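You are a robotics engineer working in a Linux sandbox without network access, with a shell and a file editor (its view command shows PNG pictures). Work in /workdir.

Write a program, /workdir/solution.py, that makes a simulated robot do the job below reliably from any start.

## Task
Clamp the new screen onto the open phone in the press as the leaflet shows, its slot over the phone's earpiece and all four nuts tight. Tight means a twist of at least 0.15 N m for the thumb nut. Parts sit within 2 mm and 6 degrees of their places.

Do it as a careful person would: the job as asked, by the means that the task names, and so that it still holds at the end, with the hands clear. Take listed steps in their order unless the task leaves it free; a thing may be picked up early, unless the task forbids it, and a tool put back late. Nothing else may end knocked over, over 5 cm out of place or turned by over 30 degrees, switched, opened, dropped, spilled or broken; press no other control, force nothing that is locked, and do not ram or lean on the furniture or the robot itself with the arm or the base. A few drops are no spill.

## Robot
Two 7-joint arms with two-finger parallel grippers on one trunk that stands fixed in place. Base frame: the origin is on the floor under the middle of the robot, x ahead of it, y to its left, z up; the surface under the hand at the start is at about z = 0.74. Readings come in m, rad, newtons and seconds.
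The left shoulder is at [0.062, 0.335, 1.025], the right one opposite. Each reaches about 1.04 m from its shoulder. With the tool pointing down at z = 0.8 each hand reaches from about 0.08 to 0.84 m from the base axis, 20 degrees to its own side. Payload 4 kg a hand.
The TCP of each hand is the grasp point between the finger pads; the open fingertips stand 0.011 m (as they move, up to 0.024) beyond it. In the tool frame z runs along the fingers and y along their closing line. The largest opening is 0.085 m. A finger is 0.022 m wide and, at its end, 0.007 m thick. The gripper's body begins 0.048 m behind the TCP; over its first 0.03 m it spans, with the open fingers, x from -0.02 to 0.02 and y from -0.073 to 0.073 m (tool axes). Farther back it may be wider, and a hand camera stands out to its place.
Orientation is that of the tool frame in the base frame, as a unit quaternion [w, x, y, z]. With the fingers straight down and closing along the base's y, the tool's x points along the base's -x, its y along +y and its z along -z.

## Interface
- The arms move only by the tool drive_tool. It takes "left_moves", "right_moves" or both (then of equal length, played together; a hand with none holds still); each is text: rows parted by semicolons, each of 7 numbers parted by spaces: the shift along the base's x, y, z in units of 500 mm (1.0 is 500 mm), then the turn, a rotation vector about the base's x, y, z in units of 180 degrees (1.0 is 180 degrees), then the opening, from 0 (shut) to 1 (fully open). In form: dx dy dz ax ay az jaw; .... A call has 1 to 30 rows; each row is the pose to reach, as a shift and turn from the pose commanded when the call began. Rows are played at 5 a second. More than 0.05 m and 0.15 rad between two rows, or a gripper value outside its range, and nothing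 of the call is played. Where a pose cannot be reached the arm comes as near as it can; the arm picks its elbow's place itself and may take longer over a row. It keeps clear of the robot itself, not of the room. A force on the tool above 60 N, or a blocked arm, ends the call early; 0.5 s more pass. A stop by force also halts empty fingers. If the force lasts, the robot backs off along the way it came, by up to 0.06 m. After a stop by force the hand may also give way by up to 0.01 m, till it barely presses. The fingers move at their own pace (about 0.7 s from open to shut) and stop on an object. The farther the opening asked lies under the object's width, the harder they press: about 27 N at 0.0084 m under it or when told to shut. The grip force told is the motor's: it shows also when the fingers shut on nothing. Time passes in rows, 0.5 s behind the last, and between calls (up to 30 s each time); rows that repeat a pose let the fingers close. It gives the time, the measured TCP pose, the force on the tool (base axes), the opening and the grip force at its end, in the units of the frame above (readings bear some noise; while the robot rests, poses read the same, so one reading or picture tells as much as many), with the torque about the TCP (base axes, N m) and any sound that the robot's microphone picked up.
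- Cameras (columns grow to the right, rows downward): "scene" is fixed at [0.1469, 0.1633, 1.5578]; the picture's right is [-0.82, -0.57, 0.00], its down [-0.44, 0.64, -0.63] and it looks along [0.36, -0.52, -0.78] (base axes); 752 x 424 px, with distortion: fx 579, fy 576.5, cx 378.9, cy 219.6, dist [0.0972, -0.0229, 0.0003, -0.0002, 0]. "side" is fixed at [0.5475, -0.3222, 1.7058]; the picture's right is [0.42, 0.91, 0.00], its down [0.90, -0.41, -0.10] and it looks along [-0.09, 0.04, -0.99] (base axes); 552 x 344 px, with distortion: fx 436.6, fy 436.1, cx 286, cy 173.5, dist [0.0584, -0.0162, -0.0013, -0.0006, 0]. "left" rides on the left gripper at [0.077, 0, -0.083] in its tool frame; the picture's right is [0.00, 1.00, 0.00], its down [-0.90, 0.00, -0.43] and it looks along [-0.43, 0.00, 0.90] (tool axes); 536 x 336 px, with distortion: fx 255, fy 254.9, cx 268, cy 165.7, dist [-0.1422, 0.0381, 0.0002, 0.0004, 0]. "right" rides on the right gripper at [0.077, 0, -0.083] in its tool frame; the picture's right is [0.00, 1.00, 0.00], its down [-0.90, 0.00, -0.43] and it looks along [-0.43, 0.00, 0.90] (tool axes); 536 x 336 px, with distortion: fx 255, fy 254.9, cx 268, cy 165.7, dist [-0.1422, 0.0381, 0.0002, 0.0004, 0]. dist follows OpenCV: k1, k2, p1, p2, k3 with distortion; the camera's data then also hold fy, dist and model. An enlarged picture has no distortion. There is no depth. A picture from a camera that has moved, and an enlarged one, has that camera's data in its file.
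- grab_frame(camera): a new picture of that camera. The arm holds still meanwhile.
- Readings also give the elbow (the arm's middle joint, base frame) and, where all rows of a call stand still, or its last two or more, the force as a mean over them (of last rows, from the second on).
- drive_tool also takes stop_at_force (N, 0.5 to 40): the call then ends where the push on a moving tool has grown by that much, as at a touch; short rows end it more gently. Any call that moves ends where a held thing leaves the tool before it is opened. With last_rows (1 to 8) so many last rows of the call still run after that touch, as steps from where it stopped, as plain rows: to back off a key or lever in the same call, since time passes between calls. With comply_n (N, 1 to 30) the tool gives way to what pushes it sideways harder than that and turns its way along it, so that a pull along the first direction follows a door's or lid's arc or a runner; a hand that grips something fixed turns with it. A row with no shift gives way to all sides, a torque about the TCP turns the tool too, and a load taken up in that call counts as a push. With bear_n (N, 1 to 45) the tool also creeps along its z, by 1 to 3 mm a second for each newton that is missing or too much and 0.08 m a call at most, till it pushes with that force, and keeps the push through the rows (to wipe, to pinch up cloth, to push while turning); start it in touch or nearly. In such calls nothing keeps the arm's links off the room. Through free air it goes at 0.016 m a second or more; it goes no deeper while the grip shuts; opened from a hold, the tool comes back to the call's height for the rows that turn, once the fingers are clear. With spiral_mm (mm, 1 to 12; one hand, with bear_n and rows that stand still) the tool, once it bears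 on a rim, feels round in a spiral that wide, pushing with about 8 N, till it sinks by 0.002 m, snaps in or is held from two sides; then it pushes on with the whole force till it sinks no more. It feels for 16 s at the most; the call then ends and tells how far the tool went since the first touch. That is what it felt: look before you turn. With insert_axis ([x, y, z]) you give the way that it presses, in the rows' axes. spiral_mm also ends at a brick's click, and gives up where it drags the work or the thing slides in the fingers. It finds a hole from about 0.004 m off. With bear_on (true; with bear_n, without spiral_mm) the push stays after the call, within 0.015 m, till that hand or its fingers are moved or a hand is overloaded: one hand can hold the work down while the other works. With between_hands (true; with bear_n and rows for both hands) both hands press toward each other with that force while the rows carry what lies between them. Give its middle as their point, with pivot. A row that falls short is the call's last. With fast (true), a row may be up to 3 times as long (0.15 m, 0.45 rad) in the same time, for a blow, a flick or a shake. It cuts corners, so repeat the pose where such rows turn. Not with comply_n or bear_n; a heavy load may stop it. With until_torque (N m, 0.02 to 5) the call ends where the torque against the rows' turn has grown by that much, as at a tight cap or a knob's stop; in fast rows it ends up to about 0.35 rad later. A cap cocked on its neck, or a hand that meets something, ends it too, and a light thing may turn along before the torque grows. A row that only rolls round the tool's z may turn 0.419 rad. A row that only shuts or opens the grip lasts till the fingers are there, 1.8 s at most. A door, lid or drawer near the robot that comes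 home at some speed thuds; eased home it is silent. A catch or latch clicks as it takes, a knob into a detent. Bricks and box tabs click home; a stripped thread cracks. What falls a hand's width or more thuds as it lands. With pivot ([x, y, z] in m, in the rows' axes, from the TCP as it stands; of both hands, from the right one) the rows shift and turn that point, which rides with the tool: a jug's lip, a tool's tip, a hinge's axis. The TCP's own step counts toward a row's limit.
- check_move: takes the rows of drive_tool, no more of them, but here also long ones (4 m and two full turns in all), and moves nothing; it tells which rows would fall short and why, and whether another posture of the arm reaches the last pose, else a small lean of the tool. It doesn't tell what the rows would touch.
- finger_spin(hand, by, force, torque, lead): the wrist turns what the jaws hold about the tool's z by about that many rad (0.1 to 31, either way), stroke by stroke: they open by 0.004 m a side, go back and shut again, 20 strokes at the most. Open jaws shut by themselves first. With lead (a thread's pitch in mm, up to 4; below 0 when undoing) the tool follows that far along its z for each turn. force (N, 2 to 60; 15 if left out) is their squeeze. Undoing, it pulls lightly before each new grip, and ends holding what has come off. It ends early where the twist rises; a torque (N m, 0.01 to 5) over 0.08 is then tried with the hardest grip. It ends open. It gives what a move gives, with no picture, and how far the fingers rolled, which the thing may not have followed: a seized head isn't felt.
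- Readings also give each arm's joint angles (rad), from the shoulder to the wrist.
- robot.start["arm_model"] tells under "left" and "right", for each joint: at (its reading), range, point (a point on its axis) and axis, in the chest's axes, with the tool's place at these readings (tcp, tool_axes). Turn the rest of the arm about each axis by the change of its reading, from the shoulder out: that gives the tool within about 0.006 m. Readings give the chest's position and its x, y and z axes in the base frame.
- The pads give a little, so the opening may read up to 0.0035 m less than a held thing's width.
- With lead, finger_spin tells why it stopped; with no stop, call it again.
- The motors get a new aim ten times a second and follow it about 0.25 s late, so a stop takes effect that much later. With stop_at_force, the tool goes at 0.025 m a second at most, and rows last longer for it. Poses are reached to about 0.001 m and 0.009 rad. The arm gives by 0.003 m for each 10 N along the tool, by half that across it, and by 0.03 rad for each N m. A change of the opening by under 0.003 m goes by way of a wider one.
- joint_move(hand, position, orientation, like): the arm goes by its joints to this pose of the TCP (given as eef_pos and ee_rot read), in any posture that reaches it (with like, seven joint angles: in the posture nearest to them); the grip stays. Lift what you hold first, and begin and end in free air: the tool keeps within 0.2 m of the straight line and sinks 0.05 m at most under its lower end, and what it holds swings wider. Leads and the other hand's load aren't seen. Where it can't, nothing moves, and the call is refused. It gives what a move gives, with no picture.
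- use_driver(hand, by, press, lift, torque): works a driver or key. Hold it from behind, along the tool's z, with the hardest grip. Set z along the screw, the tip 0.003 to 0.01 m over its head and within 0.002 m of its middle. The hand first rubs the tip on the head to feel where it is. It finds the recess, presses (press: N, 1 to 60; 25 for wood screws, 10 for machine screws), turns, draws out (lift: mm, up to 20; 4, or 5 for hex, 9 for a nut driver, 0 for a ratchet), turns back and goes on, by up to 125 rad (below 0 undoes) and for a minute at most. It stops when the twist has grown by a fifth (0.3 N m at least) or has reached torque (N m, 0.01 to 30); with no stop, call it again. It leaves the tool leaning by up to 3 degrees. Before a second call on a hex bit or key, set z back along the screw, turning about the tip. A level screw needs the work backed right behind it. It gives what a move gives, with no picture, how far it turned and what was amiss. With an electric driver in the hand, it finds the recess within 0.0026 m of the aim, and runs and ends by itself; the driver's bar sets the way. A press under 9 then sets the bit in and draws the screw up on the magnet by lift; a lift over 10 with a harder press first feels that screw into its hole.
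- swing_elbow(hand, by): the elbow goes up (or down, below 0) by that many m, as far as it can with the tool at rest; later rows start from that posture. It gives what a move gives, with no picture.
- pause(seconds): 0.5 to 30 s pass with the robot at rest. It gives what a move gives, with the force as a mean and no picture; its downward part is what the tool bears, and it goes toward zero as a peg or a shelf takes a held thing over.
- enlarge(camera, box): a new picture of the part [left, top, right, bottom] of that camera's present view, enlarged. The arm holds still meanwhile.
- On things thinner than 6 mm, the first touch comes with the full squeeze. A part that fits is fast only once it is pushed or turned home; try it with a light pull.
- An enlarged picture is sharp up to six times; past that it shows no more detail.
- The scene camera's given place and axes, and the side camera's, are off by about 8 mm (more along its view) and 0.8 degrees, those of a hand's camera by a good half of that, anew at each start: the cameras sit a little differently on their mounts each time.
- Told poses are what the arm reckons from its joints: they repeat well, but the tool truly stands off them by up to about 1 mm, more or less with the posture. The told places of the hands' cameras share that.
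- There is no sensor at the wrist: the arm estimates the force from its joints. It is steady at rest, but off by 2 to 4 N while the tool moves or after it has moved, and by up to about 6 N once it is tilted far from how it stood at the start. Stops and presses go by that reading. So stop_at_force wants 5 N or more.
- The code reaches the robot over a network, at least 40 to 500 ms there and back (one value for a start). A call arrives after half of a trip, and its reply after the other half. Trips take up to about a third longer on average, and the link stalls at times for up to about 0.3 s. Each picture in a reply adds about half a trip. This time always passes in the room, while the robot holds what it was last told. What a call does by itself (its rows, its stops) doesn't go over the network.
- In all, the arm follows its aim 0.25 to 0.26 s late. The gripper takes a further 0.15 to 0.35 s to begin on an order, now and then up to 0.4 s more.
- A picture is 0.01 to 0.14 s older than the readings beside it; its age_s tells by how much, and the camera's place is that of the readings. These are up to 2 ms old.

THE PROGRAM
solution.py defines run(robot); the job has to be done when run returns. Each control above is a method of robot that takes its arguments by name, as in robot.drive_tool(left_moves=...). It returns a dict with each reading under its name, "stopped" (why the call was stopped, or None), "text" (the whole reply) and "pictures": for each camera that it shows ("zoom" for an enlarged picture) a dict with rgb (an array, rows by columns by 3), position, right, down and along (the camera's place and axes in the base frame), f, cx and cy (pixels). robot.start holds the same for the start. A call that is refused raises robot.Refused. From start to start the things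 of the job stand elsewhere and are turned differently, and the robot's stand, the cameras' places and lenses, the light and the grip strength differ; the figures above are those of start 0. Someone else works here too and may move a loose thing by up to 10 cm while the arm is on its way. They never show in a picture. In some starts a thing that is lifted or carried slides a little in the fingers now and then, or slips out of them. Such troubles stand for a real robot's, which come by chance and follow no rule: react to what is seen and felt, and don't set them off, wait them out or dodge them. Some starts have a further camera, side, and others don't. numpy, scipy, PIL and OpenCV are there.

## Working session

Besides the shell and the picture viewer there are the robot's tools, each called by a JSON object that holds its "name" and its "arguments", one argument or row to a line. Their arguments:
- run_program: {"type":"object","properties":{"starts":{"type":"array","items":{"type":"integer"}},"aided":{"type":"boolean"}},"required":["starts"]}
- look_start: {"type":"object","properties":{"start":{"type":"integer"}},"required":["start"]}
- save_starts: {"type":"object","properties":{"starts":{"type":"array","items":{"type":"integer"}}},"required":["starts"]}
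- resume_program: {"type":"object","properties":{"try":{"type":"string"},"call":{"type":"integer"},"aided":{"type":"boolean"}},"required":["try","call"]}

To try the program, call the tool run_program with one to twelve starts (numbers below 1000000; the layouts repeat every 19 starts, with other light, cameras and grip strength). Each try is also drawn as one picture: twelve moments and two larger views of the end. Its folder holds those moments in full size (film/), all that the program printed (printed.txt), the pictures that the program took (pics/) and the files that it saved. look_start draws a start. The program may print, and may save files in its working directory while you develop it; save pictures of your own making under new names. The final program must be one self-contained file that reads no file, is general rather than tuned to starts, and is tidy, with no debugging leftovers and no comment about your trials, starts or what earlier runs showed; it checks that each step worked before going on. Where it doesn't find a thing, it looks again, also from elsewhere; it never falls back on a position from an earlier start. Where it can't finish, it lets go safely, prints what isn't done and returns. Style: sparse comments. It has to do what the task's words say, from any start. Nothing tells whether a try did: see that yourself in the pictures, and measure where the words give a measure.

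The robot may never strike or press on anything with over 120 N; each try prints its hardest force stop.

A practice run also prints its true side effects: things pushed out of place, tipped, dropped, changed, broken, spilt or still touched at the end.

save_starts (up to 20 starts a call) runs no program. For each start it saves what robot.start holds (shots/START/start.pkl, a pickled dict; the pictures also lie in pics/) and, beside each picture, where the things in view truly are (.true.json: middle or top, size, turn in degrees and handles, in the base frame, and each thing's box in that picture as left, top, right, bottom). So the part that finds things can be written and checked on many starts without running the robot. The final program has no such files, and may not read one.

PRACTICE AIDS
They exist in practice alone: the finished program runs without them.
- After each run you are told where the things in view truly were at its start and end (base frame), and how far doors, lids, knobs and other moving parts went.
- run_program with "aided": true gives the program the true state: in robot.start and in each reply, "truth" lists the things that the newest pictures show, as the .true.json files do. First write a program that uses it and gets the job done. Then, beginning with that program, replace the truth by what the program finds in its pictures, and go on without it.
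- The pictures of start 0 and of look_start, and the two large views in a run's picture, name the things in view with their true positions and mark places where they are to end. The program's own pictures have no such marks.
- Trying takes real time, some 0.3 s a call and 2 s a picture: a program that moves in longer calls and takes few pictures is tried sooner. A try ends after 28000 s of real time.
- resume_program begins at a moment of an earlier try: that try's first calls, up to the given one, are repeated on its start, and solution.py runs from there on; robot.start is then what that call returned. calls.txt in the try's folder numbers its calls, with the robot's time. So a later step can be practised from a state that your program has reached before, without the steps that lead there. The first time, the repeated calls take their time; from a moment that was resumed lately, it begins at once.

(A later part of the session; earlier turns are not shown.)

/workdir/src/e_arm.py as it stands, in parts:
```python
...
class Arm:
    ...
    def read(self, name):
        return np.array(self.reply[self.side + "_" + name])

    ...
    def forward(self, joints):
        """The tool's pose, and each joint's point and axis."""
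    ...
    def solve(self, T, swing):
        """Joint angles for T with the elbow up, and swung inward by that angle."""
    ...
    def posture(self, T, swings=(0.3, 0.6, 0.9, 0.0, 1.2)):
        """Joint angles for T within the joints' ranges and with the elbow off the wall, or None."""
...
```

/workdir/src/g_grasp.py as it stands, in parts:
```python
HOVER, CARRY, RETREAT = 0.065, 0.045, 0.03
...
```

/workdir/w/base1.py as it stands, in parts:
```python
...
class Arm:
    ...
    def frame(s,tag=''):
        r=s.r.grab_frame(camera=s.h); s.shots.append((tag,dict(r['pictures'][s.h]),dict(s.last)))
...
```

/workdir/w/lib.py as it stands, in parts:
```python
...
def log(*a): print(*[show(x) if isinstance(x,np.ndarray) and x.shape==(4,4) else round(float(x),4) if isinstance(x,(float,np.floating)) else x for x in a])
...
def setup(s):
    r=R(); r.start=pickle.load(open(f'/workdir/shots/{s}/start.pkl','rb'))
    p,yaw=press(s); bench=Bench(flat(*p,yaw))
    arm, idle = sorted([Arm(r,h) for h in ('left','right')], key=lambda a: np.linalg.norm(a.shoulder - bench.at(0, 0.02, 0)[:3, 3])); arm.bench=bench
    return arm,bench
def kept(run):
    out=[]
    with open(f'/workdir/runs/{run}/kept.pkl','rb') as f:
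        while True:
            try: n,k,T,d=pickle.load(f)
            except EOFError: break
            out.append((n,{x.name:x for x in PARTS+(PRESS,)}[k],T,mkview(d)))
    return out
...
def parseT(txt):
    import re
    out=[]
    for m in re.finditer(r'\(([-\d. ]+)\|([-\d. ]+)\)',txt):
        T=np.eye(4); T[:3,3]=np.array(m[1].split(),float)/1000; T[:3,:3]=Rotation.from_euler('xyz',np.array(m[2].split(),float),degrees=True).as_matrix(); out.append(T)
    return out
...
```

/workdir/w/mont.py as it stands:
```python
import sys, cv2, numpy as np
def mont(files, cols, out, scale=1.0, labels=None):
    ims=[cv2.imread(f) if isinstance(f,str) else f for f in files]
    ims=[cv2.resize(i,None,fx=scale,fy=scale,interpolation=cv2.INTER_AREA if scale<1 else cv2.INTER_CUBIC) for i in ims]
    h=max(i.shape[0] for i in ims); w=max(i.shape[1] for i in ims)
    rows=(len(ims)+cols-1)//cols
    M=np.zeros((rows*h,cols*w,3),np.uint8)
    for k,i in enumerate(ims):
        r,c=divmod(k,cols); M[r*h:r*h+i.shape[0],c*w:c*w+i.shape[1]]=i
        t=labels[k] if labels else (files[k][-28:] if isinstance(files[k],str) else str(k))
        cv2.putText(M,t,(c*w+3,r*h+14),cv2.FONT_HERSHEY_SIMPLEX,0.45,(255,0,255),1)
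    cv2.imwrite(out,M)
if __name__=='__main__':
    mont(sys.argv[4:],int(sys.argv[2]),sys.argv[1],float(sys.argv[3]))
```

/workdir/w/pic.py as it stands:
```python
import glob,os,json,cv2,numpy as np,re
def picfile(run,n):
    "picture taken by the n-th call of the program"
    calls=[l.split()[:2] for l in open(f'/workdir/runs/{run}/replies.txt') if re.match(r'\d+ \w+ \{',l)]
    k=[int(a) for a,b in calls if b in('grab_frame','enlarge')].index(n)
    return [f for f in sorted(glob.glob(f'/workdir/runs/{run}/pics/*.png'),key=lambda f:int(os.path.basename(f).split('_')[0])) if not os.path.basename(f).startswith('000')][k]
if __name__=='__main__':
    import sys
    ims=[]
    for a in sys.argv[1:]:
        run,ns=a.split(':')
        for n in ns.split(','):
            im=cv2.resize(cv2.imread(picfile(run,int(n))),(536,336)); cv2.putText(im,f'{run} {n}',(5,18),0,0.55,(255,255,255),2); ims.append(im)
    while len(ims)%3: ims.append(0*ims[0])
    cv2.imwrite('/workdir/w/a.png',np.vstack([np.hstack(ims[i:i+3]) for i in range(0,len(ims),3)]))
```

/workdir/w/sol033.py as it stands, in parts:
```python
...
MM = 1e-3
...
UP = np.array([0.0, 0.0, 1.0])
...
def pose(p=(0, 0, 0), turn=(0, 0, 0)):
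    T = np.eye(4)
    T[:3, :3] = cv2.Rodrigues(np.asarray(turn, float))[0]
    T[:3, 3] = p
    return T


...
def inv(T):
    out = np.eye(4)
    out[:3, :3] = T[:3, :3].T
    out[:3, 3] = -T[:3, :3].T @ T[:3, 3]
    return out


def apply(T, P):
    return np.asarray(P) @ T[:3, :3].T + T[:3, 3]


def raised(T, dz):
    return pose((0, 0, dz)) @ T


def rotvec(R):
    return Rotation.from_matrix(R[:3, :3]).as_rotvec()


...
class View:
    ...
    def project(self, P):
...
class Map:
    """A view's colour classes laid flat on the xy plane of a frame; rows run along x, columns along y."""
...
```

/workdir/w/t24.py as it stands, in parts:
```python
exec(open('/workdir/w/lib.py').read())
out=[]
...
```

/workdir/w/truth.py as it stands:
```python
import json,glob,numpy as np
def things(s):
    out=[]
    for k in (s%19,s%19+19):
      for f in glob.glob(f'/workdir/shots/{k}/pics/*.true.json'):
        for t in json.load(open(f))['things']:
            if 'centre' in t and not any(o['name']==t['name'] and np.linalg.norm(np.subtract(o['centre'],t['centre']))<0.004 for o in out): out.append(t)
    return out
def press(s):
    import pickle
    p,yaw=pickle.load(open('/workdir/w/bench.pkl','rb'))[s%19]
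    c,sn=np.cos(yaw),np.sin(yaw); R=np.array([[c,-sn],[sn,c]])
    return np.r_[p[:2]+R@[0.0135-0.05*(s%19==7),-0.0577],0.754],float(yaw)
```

```bash
cd /workdir; for r in 034_start126 035_start124 036_start134; do echo "== $r"; grep -v -E "notice nut|local press| hold " runs/$r/log.txt | cut -c1-175 | head -62; done
```

```text
== 034_start126
[4]   notice bar 1 [0.99] (32.1 126.2 -12.0 | 0.0 0.0 89.4)
[6]   notice bar 1 []
[7] install bar 445.6
[9]  seated 0.0893 (-1.1 -3.1 -0.5 | 0.0 -1.0 0.1)
[12]  seated 0.0446 (0.1 -0.6 0.8 | 0.1 -0.6 0.6)
[14]  seated 0.0714 (-0.8 0.6 0.1 | -0.0 0.3 0.8)
[14] install bar 459.2
[16]   notice bar 2 [0.9, 0.9, 0.9, 0.9, 0.85, 0.54] (32.2 125.7 -12.0 | 0.0 0.0 89.5) SIDE(109.4 33.5 -12.0 | 0.0 0.0 86.7)
[19]   notice bar 2 [0.88, 0.79, 0.79] SIDE(109.8 33.4 -12.0 | 0.0 0.0 86.5) (32.1 126.6 -12.0 | 0.0 0.0 89.2)
[19]  grasp 4.9742 (-7.3 0.0 35.0 | 180.0 -3.0 -0.0) 0.02
[22]   strip 0.2246 0.6578 -0.8246
[22]  low look 1.0 (109.9 33.6 -11.8 | 0.1 -0.7 86.6) SIDE
[22]  tip None None
[25]  closed 0.012 16.6 (5.7 0.0 35.4 | -179.9 -3.1 -0.1)
[28]  spot (-10.0 160.0 -12.0 | 0.0 0.0 -105.0)
[33] install bar 511.2
[37]   notice bar 2 [0.99, 0.99, 0.93] (32.1 126.1 -12.0 | 0.0 0.0 89.4) SIDE(-10.2 159.5 -12.0 | 0.0 0.0 -105.3)
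[37]  grasp 0.2067 (-0.0 0.0 31.4 | 180.0 0.0 180.0) 0.02
[40]   strip 0.3687 0.6643 0.2396
[40]  low look 1.0 (-10.1 159.7 -11.6 | -0.1 -0.7 74.8) SIDE
[40]  tip None None
[43]  closed 0.012 17.0 (-0.4 0.4 31.1 | -179.9 -0.1 0.0)
[46]  spot (-40.0 190.0 -12.0 | 0.0 0.0 30.0)
[50] install bar 549.2
[54]   notice bar 2 [0.9] SIDE(-40.0 189.8 -12.0 | 0.0 0.0 30.1)
[54]  grasp 0.0005 (0.0 -0.0 31.4 | 180.0 0.0 -0.0) 0.02
[57]   strip 0.351 0.6631 -0.4486
[57]  low look 1.0 (-39.8 189.9 -11.8 | -0.1 -0.9 30.1) SIDE
[57]  tip (-39.8 189.9 24.9 | 180.0 0.0 30.1) (-27.4 168.5 25.5 | -138.0 0.0 30.1)
[64]  tip grip 0.012 17.7 (0.0 0.1 0.2 | -0.1 0.2 -0.0)
[67]  tip end None 0.012 (0.1 4.0 4.6 | -0.2 0.0 -0.2) [ 0.009  1.005 -0.187  1.504 -0.599  1.04   0.81 ]
[70] install bar 580.1
[75]   notice bar 2 [0.57, 0.5] (-32.1 179.1 -12.6 | 0.0 0.0 29.6)
[75]  grasp 0.3051 (0.0 -0.0 26.3 | 180.0 0.0 -0.0) 0.026
[78]   strip 0.9992 0.0535 -0.0044
[78]  low look 0.75 (-33.1 178.8 -11.6 | -0.2 -0.3 29.5) UNDER
[78]  tip None None
[82]  closed 0.0179 16.9 (-0.1 -0.5 26.1 | -179.9 0.3 0.3)
[85]  spot (-70.0 190.0 -12.0 | 0.0 0.0 -30.0)
[89] install bar 613.8
[93]   notice bar 2 [0.74, 0.55] UNDER(-69.5 189.7 -12.0 | 0.0 0.0 -30.1)
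[93]  grasp 0.3727 (0.0 -0.0 25.8 | 180.0 0.0 -0.0) 0.026
[96]   strip 0.9981 0.057 -0.0111
[96]  low look 0.85 (-70.0 190.2 -12.6 | -0.0 0.2 -30.1) UNDER
[96]  tip (-97.3 206.0 13.1 | 180.0 -50.0 -30.1) (-42.7 174.4 73.2 | 180.0 53.0 -30.1)
[104]  tip grip 0.0179 16.8 (0.7 -0.1 0.2 | -0.0 0.0 -0.0)
[107]  tip end None 0.0179 (6.0 -0.5 4.0 | 0.0 0.1 -0.1) [-0.044  1.26  -0.618  1.004 -0.094  1.604 -0.876]
[110] install bar 650.0
[115]   notice bar 2 [0.98] (-24.0 163.2 -12.0 | 0.0 0.0 149.9)
[115]  grasp 0.4593 (-0.0 0.0 26.3 | 180.0 0.0 180.0) 0.026
[118]   strip 0.0562 1.0 -0.1121
[118]  low look 1.0 (-24.5 163.3 -12.5 | -0.0 -0.2 150.0) 
[121]  closed 0.0179 14.6 (-0.3 -0.1 26.6 | -179.8 -0.1 179.7)
[131]  down False -0.0006 0.0151 (0.5 -0.1 -0.6 | -0.1 0.2 -0.1) [-0.6  0.8  3.7]
[135]  seated 0.5962 (0.4 -0.1 -0.3 | -0.0 0.3 -0.2)
[135] install bar 690.8
[138]   notice bar 1 [0.9, 0.38] (102.9 186.0 -12.0 | 0.0 0.0 82.7)
[138]  grasp 5.1911 (0.0 -0.0 31.3 | 180.0 0.0 -0.0) 0.026
[141]   notice bar 1 [0.98, 0.98] (103.2 185.8 -12.0 | 0.0 0.0 82.6)
[141]  grasp 5.3845 (-1.3 0.0 31.9 | 180.0 -3.0 -0.0) 0.026
[144]   strip 0.0883 1.0 0.0437
[144]  low look 1.0 (102.7 185.7 -12.0 | -0.2 0.1 82.6) 
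== 035_start124
[4]   notice bar 0 [0.4, 0.37]
[6]   notice bar 0 [0.39]
[7] install bar 638.7
[11]  seated 0.0893 (-0.7 -0.0 4.2 | -0.1 -1.9 -2.3)
[13]  seated 0.1071 (-0.9 0.5 0.0 | -0.0 0.5 0.6)
[13] install bar 651.4
[15]   notice bar 1 [0.71, 0.69, 0.69, 0.63, 0.54, 0.5] UNDER(-5.4 58.7 1.4 | 1.4 17.1 56.3)
[18]   notice bar 1 [0.7, 0.27, 0.24] UNDER(-5.0 57.9 1.5 | -0.2 16.6 55.8)
[18]  grasp 3.5596 (-1.3 0.7 30.4 | 180.0 -3.0 -0.0) 0.0247
[21]   strip 0.9486 0.0377 -0.1322
[21]  low look 0.75 (-4.6 57.3 2.1 | -3.3 17.0 55.8) UNDER
[21]  tip None None
[25]  closed 0.0184 20.8 (-0.4 -0.1 28.0 | -179.8 0.0 0.1)
[28]  spot (50.0 160.0 -12.0 | 0.0 0.0 105.0)
[33] install bar 696.7
[37]   notice bar 1 [0.82, 0.48, 0.24] UNDER(51.0 161.5 -12.0 | 0.0 0.0 105.1)
[37]  grasp 0.6886 (0.0 -0.0 25.8 | 180.0 0.0 -0.0) 0.026
[40]   strip 1.0 0.0467 0.0
[40]  low look 0.8 (51.2 161.1 -11.9 | 0.2 0.2 105.1) UNDER
[40]  tip (42.9 191.5 13.1 | 180.0 -50.0 -74.9) (59.4 130.6 73.2 | 180.0 53.0 -74.9)
[48]  tip grip 0.018 20.5 (-0.0 -0.3 -0.2 | -0.2 0.1 -0.0)
[51]  tip end None 0.018 (4.4 -0.4 3.3 | -0.0 -0.1 0.1) [-0.34   1.227 -0.524  1.03  -0.386  1.304 -1.075]
[54] install bar 738.2
[59]   notice bar 1 [0.99, 0.23] (77.8 118.0 -12.0 | 0.0 0.0 133.5)
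[59]  grasp 0.6097 (-0.0 0.0 26.3 | 180.0 0.0 180.0) 0.026
[62]   notice bar 1 [0.98, 0.98] (77.8 118.4 -12.0 | 0.0 0.0 133.5)
[62]  grasp 0.511 (-0.0 0.0 26.3 | 180.0 0.0 180.0) 0.026
[65]   strip 0.0051 0.9836 0.0295
[65]  low look 1.0 (77.7 118.5 -11.8 | -0.0 -0.3 133.5) 
[68]  closed 0.018 20.4 (-0.1 -0.0 26.6 | 179.8 -0.2 -180.0)
[78]  down False -0.0 0.0151 (-0.2 0.1 -0.0 | 0.1 0.2 0.1) [-0.1 -0.2  4.7]
[82]  seated 0.6923 (-0.2 -0.3 -0.0 | 0.0 0.1 0.2)
== 036_start134
[4]   notice bar 0 [0.46, 0.25, 0.25]
[6]   notice bar 0 []
[7] install bar 351.5
[11]  seated 0.0625 (0.0 -0.1 -0.8 | -0.0 0.3 0.2)
[13]  seated 0.1071 (-0.7 -1.0 -2.6 | -0.0 -1.1 2.5)
[13] install bar 363.0
[15]   notice bar 0 [0.61, 0.61, 0.59, 0.39, 0.38, 0.36]
[17]   notice bar 1 [0.61, 0.6, 0.6, 0.5, 0.37, 0.36] SIDE(18.6 80.0 -3.6 | 0.3 10.3 86.4)
[20]   notice bar 1 [0.84] SIDE(18.0 79.0 -5.9 | 0.3 9.5 85.7)
[20]  grasp 0.5867 (0.0 -0.0 31.4 | 180.0 0.0 -0.0) 0.02
[23]   strip 0.3466 0.6721 -0.2349
[23]  low look 1.0 (17.8 79.5 -4.8 | 0.3 9.5 85.7) SIDE
[23]  tip None None
[26]  closed 0.012 23.1 (0.1 -0.0 31.3 | 179.8 -0.0 -0.2)
[29]  spot (-40.0 190.0 -12.0 | 0.0 0.0 15.0)
[33] install bar 413.9
[37]   notice bar 1 [0.93] SIDE(-39.6 190.4 -12.0 | 0.0 0.0 14.8)
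[37]  grasp 0.0012 (0.0 -0.0 31.4 | 180.0 0.0 -0.0) 0.02
[40]   strip 0.4388 0.6755 -0.4297
[40]  low look 1.0 (-39.3 190.4 -12.1 | 0.1 -0.4 14.9) SIDE
[40]  tip (-39.3 190.4 24.9 | 180.0 0.0 14.9) (-33.0 166.5 25.5 | -138.0 0.0 14.9)
[47]  tip grip 0.012 20.7 (0.2 -0.0 -0.3 | 0.1 -0.1 -0.1)
[50]  tip end None 0.012 (0.1 4.2 4.3 | -0.0 -0.1 0.0) [-0.183  1.072 -0.155  1.311 -0.607  1.133  0.717]
[53] install bar 444.5
[58]   notice bar 1 [0.6, 0.54] (-34.1 177.5 -12.3 | 0.0 0.0 14.8)
[58]  grasp 0.3486 (0.0 -0.0 26.3 | 180.0 0.0 -0.0) 0.026
[61]   strip 0.9969 0.0491 -0.0201
[61]  low look 0.7115 (-35.1 177.2 -11.7 | -0.2 -0.1 14.7) UNDER
[61]  tip None None
[66]  closed 0.0179 20.9 (-0.2 -0.1 25.6 | -179.9 -0.1 -0.1)
[69]  spot (-70.0 190.0 -12.0 | 0.0 0.0 75.0)
[73] install bar 478.7
[77]   notice bar 1 [0.81, 0.54] UNDER(-69.7 190.1 -12.0 | 0.0 0.0 74.9)
[77]  grasp 0.2925 (0.0 -0.0 25.8 | 180.0 0.0 -0.0) 0.026
[80]   strip 1.0 0.0386 -0.0
[80]  low look 0.85 (-69.8 189.6 -12.1 | 0.0 0.2 74.9) UNDER
[80]  tip (-61.6 220.0 13.1 | -180.0 -50.0 -105.1) (-78.0 159.2 73.2 | -180.0 53.0 -105.1)
[88]  tip grip 0.0179 21.3 (-0.4 -0.3 -0.1 | -0.2 -0.0 -0.3)
[89]  tip end stopped in row 17 (right hand): the arm was blocked (upper arm on something outside); the commanded pose is now the measured one 0.0179 (-14.0 3.7 5.2 | -0.2 7.4
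[91] install bar 516.0
[96]   notice bar 1 []
[96] install bar 526.2
[100]   notice bar 1 [0.66, 0.54, 0.53, 0.5, 0.49, 0.42] SIDE(-39.7 263.0 -12.0 | 0.0 0.0 52.6)
[103]   notice bar 1 [0.92] SIDE(-39.7 263.4 -12.0 | 0.0 0.0 52.9)
[103]  grasp 0.0751 (0.0 -0.0 31.4 | 180.0 0.0 -0.0) 0.02
[106]   strip 0.1733 0.6607 -1.134
[106]  low look 0.9825 (-39.6 263.4 -12.3 | -0.0 0.3 52.9) SIDE
[106]  tip None None
[109]  closed 0.012 25.8 (-0.3 0.3 30.9 | 179.9 0.1 -0.2)
[112]  spot (-40.0 160.0 -12.0 | 0.0 0.0 30.0)
[116] install bar 567.5
[120]   notice bar 1 [0.88] SIDE(-40.5 160.1 -12.0 | 0.0 0.0 29.8)
[120]  grasp 0.0224 (0.0 -0.0 31.4 | 180.0 0.0 -0.0) 0.02
[123]   strip 0.3088 0.6636 -0.9396
[123]  low look 1.0 (-40.2 160.3 -12.0 | -0.1 -0.5 29.9) SIDE
[123]  tip (-40.2 160.3 24.9 | 180.0 0.0 29.9) (-27.9 138.9 25.5 | -138.0 0.0 29.9)
[130]  tip grip 0.012 20.7 (-0.1 -0.0 -0.3 | -0.0 0.1 0.1)
[133]  tip end None 0.012 (-0.1 4.8 5.3 | 0.2 0.1 -0.1) [-0.134  1.173 -0.068  1.037 -0.524  1.428  0.827]
[136] install bar 598.3
[141]   notice bar 1 [0.99, 0.99] (-33.3 149.4 -12.0 | 0.0 0.0 29.9)
[141]  grasp 0.3613 (0.0 -0.0 26.3 | 180.0 0.0 -0.0) 0.026
[144]   strip 0.0783 1.0 -0.0205
```

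```bash
cd /workdir && grep -h "^\[89\]" runs/036_start134/log.txt | cut -c130-; grep -l "blocked" runs/0[2-3]*/replies.txt; grep -h "blocked" runs/0[2-3]*/replies.txt | cut -c1-160 | sort | uniq -c | sort -rn | head; cat > w/t25.py <<'EOF'
exec(open('/workdir/w/lib.py').read())
import re
def follow(arm,q,T):
    q=q.copy()
    for _ in range(8):
        now,points,axes=arm.forward(q); e=np.r_[T[:3,3]-now[:3,3],rotvec(T@inv(now))]
        J=np.r_[np.cross(axes,now[:3,3]-points).T,axes.T]; q+=J.T@np.linalg.solve(J@J.T+1e-5*np.eye(6),e)
    return q
for f in sorted(glob.glob('/workdir/runs/03*/log.txt')):
    run=f.split('/')[-2]; txt=open(f).read().replace('\n ',' ')
    for m in re.finditer(r'\] +tip (\(.*?\)) (\(.*?\))\n(?:.*\n)??.*tip end (.*)\[(.*?)\]',txt):
        s=int(run.split('start')[1]); arm,b=setup(s%19); A,B=[b.frame@parseT(x)[0] for x in (m[1],m[2])]
        q=arm.posture(raised(A,HOVER)); q0=q.copy(); way=[raised(A,HOVER*t) for t in (0.5,0)]+[pose(A[:3,3]+(B-A)[:3,3]*t,rotvec(B@inv(A))*t)@pose(turn=rotvec(A)) for t in np.linspace(0,1,16)]
        for T in way: q=follow(arm,q,T)
        real=np.array(m[4].split(),float); el=lambda q: round((apply(inv(b.frame),arm.forward(q)[1][3])[1]-b.wall)*1000)
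        print(run,m[3][:5],q0,el(q0),'sim',q,el(q),'real',real,el(real))
EOF
python3 w/t25.py
cat > w/t26.py <<'EOF'
exec(open('/workdir/w/lib.py').read())
ims=[]
for run,ns in (('034_start126',(22,40,57)),('036_start134',(23,40,106,123))):
    for n,k,T,v in kept(run):
        if n in ns:
            g=np.stack(np.meshgrid(np.arange(-0.056,0.056,0.0002),np.arange(-0.02,0.02,0.0002),indexing='ij'),-1); uv=v.project(apply(T,np.dstack([g,0*g[...,0]+0.019]))).astype(np.float32)
            ims.append(cv2.remap(v.rgb[:,:,::-1],uv[...,0],uv[...,1],cv2.INTER_LINEAR))
            top=Map(v,T@pose(0.019*UP),(-0.025,-0.00775),(0.025,0.008),0.5*MM); d=top.classes['dark']*(1-top.classes['blue'])*(1-top.classes['red']); print(n,(d*top.y).mean()*1000, d.mean(0)[[0,2,4,6,-7,-5,-3,-1]])
cv2.imwrite('/workdir/w/a.png',np.hstack(ims))
EOF
python3 w/t26.py
```

```text
 measured one 0.0179 (-14.0 3.7 5.2 | -0.2 7.4 -3.4) [-0.644  0.922 -0.752  1.902 -0.546  0.428 -1.121]
runs/032_start128/replies.txt
runs/036_start134/replies.txt
      1 91 drive_tool {} | stopped in row 5 (right hand): the arm was blocked (upper arm on something outside); the commanded pose is now the measured one | 
      1 89 drive_tool {} | stopped in row 17 (right hand): the arm was blocked (upper arm on something outside); the commanded pose is now the measured one | 
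      1 418 drive_tool {} | stopped in row 17 (right hand): the arm was blocked (upper arm on something outside); the commanded pose is now the measured one | 
031_start121 None  [ 0.55  1.18  0.3   0.79 -0.52  1.89 -0.31] 366 sim [ 1.58  1.    0.66  2.26 -0.73 -0.41 -0.55] 525 real [ 1.61  1.03  0.69  2.26 -0.64 -0.39 -0.65] 532
031_start121 None  [ 0.53  1.2   0.3   0.74 -0.53  1.9  -0.34] 362 sim [ 1.63  1.02  0.75  2.23 -0.7  -0.3  -0.6 ] 528 real [ 1.64  1.06  0.75  2.23 -0.62 -0.32 -0.7 ] 537
031_start121 None  [ 1.25  0.83  0.3   1.86  1.02  0.77 -2.43] 460 sim [-0.02  1.29 -0.7   0.98  0.12  1.47 -0.96] 152 real [-0.01  1.28 -0.65  0.98  0.08  1.46 -0.92] 158
031_start121 None  [ 1.26  0.82  0.3   1.88  1.01  0.78 -2.44] 461 sim [-0.03  1.26 -0.71  1.04  0.12  1.44 -0.97] 148 real [-0.02  1.27 -0.66  1.03  0.09  1.43 -0.94] 153
032_start124 None  [ 0.41  1.21  0.3   0.73 -0.43  1.94 -0.2 ] 369 sim [ 1.06  0.91  0.27  2.39 -0.64 -0.81 -0.35] 507 real [ 1.1   0.94  0.33  2.39 -0.6  -0.79 -0.42] 520
032_start124 None  [1.49 0.76 0.6  2.42 2.34 0.5  2.83] 509 sim [ 0.49  1.19  0.28  0.97  2.69 -1.72  2.94] 397 real [ 0.49  1.21  0.26  0.97  2.69 -1.71  2.94] 398
032_start125 None  [1.31 0.77 0.6  2.39 2.6  0.53 2.73] 451 sim [ 0.36  1.29  0.12  0.69  2.83 -1.85  2.87] 307 real [ 0.37  1.31  0.14  0.69  2.81 -1.84  2.89] 309
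032_start125 None  [ 0.31  1.24  0.3   0.66 -0.61  1.92 -0.47] 283 sim [ 1.55  1.17  0.96  2.05 -0.61  0.02 -0.84] 558 real [ 1.54  1.18  0.94  2.06 -0.55 -0.   -0.91] 558
032_start125 None  [ 0.55  1.18  0.3   0.8  -0.51  1.88 -0.31] 366 sim [ 1.61  0.99  0.69  2.27 -0.71 -0.38 -0.56] 522 real [ 1.62  1.03  0.7   2.27 -0.65 -0.38 -0.65] 531
032_start128 stopp [ 1.16  0.93  0.3   1.57  0.26  1.39 -2.61] 575 sim [-0.7   1.04 -0.86  2.36  0.14  0.05 -1.58] 30 real [-0.62  0.96 -0.83  2.36 -0.07  0.05 -1.44] 63
032_start128 None  [ 1.28  0.75  0.3   2.15  1.23  0.7  -2.72] 541 sim [-0.22  1.22 -0.77  1.28  0.21  1.34 -0.95] 175 real [-0.23  1.24 -0.79  1.28  0.24  1.34 -0.96] 172
032_start128 None  [ 0.93  1.1   0.3   1.12  0.35  1.55 -2.39] 565 sim [-0.52  1.03 -0.75  1.86 -0.2   0.46 -1.32] 83 real [-0.5   1.04 -0.7   1.85 -0.28  0.45 -1.24] 90
032_start131 None  [1.26 0.77 0.6  2.35 2.63 0.51 2.75] 447 sim [ 0.35  1.37  0.11  0.52  2.83 -1.94  2.85] 304 real [ 0.36  1.38  0.18  0.53  2.77 -1.93  2.88] 310
032_start131 None  [1.28 0.77 0.6  2.37 2.63 0.53 2.74] 449 sim [ 0.35  1.33  0.11  0.6   2.83 -1.9   2.86] 304 real [ 0.37  1.35  0.17  0.6   2.78 -1.9   2.88] 311
032_start131 None  [ 0.35  1.2   0.3   0.75 -0.43  1.92 -0.19] 296 sim [ 0.98  0.92  0.25  2.4  -0.64 -0.83 -0.34] 444 real [ 1.05  0.95  0.34  2.4  -0.58 -0.8  -0.45] 463
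032_start131 None  [ 0.34  1.23  0.3   0.68 -0.43  1.96 -0.2 ] 294 sim [ 0.98  0.89  0.28  2.39 -0.62 -0.8  -0.33] 437 real [ 1.02  0.93  0.33  2.39 -0.56 -0.79 -0.41] 453
034_start126 None  [ 0.75  0.67  0.3   1.63 -0.24  0.88  0.17] 342 sim [ 0.02  0.99 -0.16  1.5  -0.62  1.06  0.81] 170 real [ 0.01  1.   -0.19  1.5  -0.6   1.04  0.81] 165
034_start126 None  [ 1.4   0.81  0.3   1.93  0.96  0.83 -2.51] 469 sim [-0.07  1.28 -0.72  1.   -0.02  1.61 -0.94] 131 real [-0.04  1.26 -0.62  1.   -0.09  1.6  -0.88] 144
035_start124 None  [ 0.85  1.19  0.3   0.91  0.5   1.48 -2.14] 507 sim [-0.37  1.24 -0.61  1.03 -0.31  1.3  -1.12] 68 real [-0.34  1.23 -0.52  1.03 -0.39  1.3  -1.07] 80
036_start134 None  [ 0.48  0.76  0.3   1.43 -0.25  0.99  0.14] 396 sim [-0.17  1.06 -0.14  1.32 -0.62  1.14  0.72] 199 real [-0.18  1.07 -0.15  1.31 -0.61  1.13  0.72] 195
036_start134 stopp [ 0.72  1.31  0.3   0.61  0.29  1.9  -2.37] 532 sim [-0.81  1.1  -0.9   1.9  -0.38  0.4  -1.2 ] -8 real [-0.64  0.92 -0.75  1.9  -0.55  0.43 -1.12] 62
036_start134 None  [ 0.43  0.74  0.3   1.47 -0.25  0.97  0.46] 381 sim [-0.12  1.16 -0.04  1.04 -0.55  1.44  0.83] 216 real [-0.13  1.17 -0.07  1.04 -0.52  1.43  0.83] 211
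22 -0.8033404473484185 [0.63 1.   0.89 0.   0.   0.   0.   0.  ]
40 -0.7727397438770994 [0.95 0.9  0.97 0.   0.   0.82 0.   0.  ]
57 -0.8573660142159487 [0.99 1.   1.   0.   0.   0.81 0.   0.  ]
23 -0.38457884481617705 [0.86 0.86 0.95 0.   0.   0.86 0.78 0.11]
40 -0.5031991469563937 [0.15 0.92 1.   0.   0.   0.54 0.25 0.  ]
106 -0.978646066967267 [0.93 1.   0.79 0.   0.   0.   0.   0.  ]
123 -0.8957340711474532 [0.96 1.   0.7  0.   0.   0.   0.   0.  ]
```

View /workdir/w/a.png

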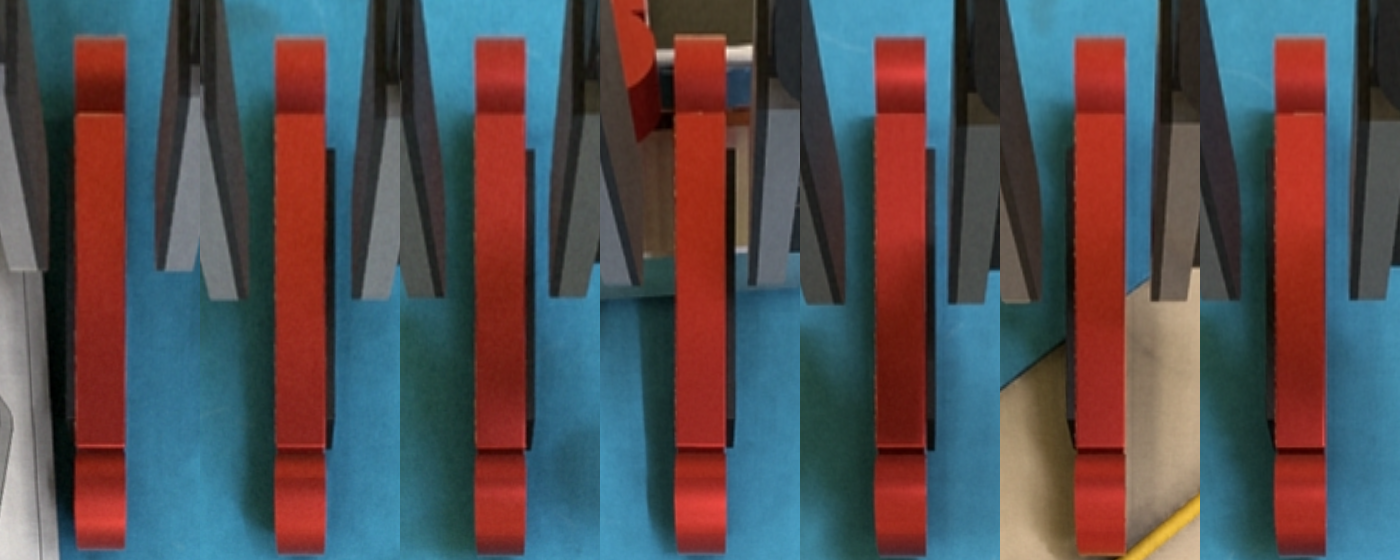

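```bash
cd /workdir && awk '{k=substr($1,2,length($1)-2)+0; if (k>=70 && k<=100) print substr($0,1,200)}' runs/032_start128/log.txt | grep -v -E "notice (nut|bar|screen)"; sed -n 82,93p runs/032_start128/replies.txt | cut -c1-220
```

```text
[72]  grasp 0.0187 (0.0 -0.0 18.5 | 180.0 0.0 -0.0) 0.063
[75]  low look 1.0 (35.9 -152.1 0.1 | 0.0 0.1 -1.4) 
[80]  closed 0.0553 24.4 (-0.1 -0.0 18.8 | -179.9 -0.0 -0.3)
[81]  hold 1.0 (-0.3 0.2 18.6 | 179.7 -0.2 -0.2) (-0.2 -0.2 0.2 | -0.3 0.2 0.2)
[83]  hold 1.0 (-0.1 0.8 18.7 | 179.6 -0.2 -0.1) (0.1 -0.6 -0.1 | -0.2 -0.0 -0.1)
[86]  DROP screen 0.9903 (-2.2 8.0 46.1 | 0.2 -0.1 0.1)
[91]  seated 1.0 (0.4 -0.3 0.6 | 0.0 0.1 0.2)
[95]  screen top 0.0131
[95] install bar 156.0
[99]  grasp 0.5833 (0.0 -0.0 26.3 | 180.0 0.0 -0.0) 0.026
82 drive_tool {} | None | 
83 enlarge {'camera': 'right', 'box': [70, 66, 469, 316]} | None | 
84 joint_move {'hand': 'right', 'position': [0.47120182740096067, -0.35606379691105017, 0.8196566941242865], 'orientation': [-0.0038587681732252443, 0.9999895797329924, -0.0020243113953065375, 0.0013610646543793503], 'li
85 drive_tool {} | None | 
86 drive_tool {} | None | 
87 drive_tool {} | None | 
88 joint_move {'hand': 'right', 'position': [0.47085353462918045, -0.35458882792282614, 0.8211418641947115], 'orientation': [-0.0038964733135893066, 0.9999896042563484, -0.0019287297669119549, 0.0013743640109444687], 'li
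89 drive_tool {} | None | 
90 drive_tool {} | None | 
91 enlarge {'camera': 'right', 'box': [104, 57, 438, 266]} | None | 
92 drive_tool {} | None | 
93 joint_move {'hand': 'right', 'position': [0.47097361105457375, -0.3553996076211152, 0.823611571126364], 'orientation': [-0.0006615073235873547, 0.9999995965041332, 0.00013148411426073866, -0.0005933898881930225], 'lik
```

```bash
cd /workdir && grep -n blocked runs/032_start128/replies.txt runs/036_start134/replies.txt | cut -c1-110; sed -n 87,95p runs/036_start134/replies.txt | cut -c1-150
```

```text
runs/032_start128/replies.txt:418:418 drive_tool {} | stopped in row 17 (right hand): the arm was blocked (upp
runs/036_start134/replies.txt:89:89 drive_tool {} | stopped in row 17 (right hand): the arm was blocked (upper
runs/036_start134/replies.txt:91:91 drive_tool {} | stopped in row 5 (right hand): the arm was blocked (upper 
87 drive_tool {'stop_at_force': 7} | None | 
88 drive_tool {} | None | 
89 drive_tool {} | stopped in row 17 (right hand): the arm was blocked (upper arm on something outside); the commanded pose is now the measured one | 
90 drive_tool {} | None | 
91 drive_tool {} | stopped in row 5 (right hand): the arm was blocked (upper arm on something outside); the commanded pose is now the measured one | 
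92 drive_tool {} | None | 
93 drive_tool {} | None | 
94 joint_move {'hand': 'right', 'position': [0.5660869053850003, -0.1748211427366863, 0.8997744129520486], 'orientation': [-0.2003856208268322, 0.9743
95 joint_move {'hand': 'right', 'position': [0.5511587192406489, -0.16513328288558562, 0.8330854772582172], 'orientation': [3.7256485113165824e-17, 0.
```

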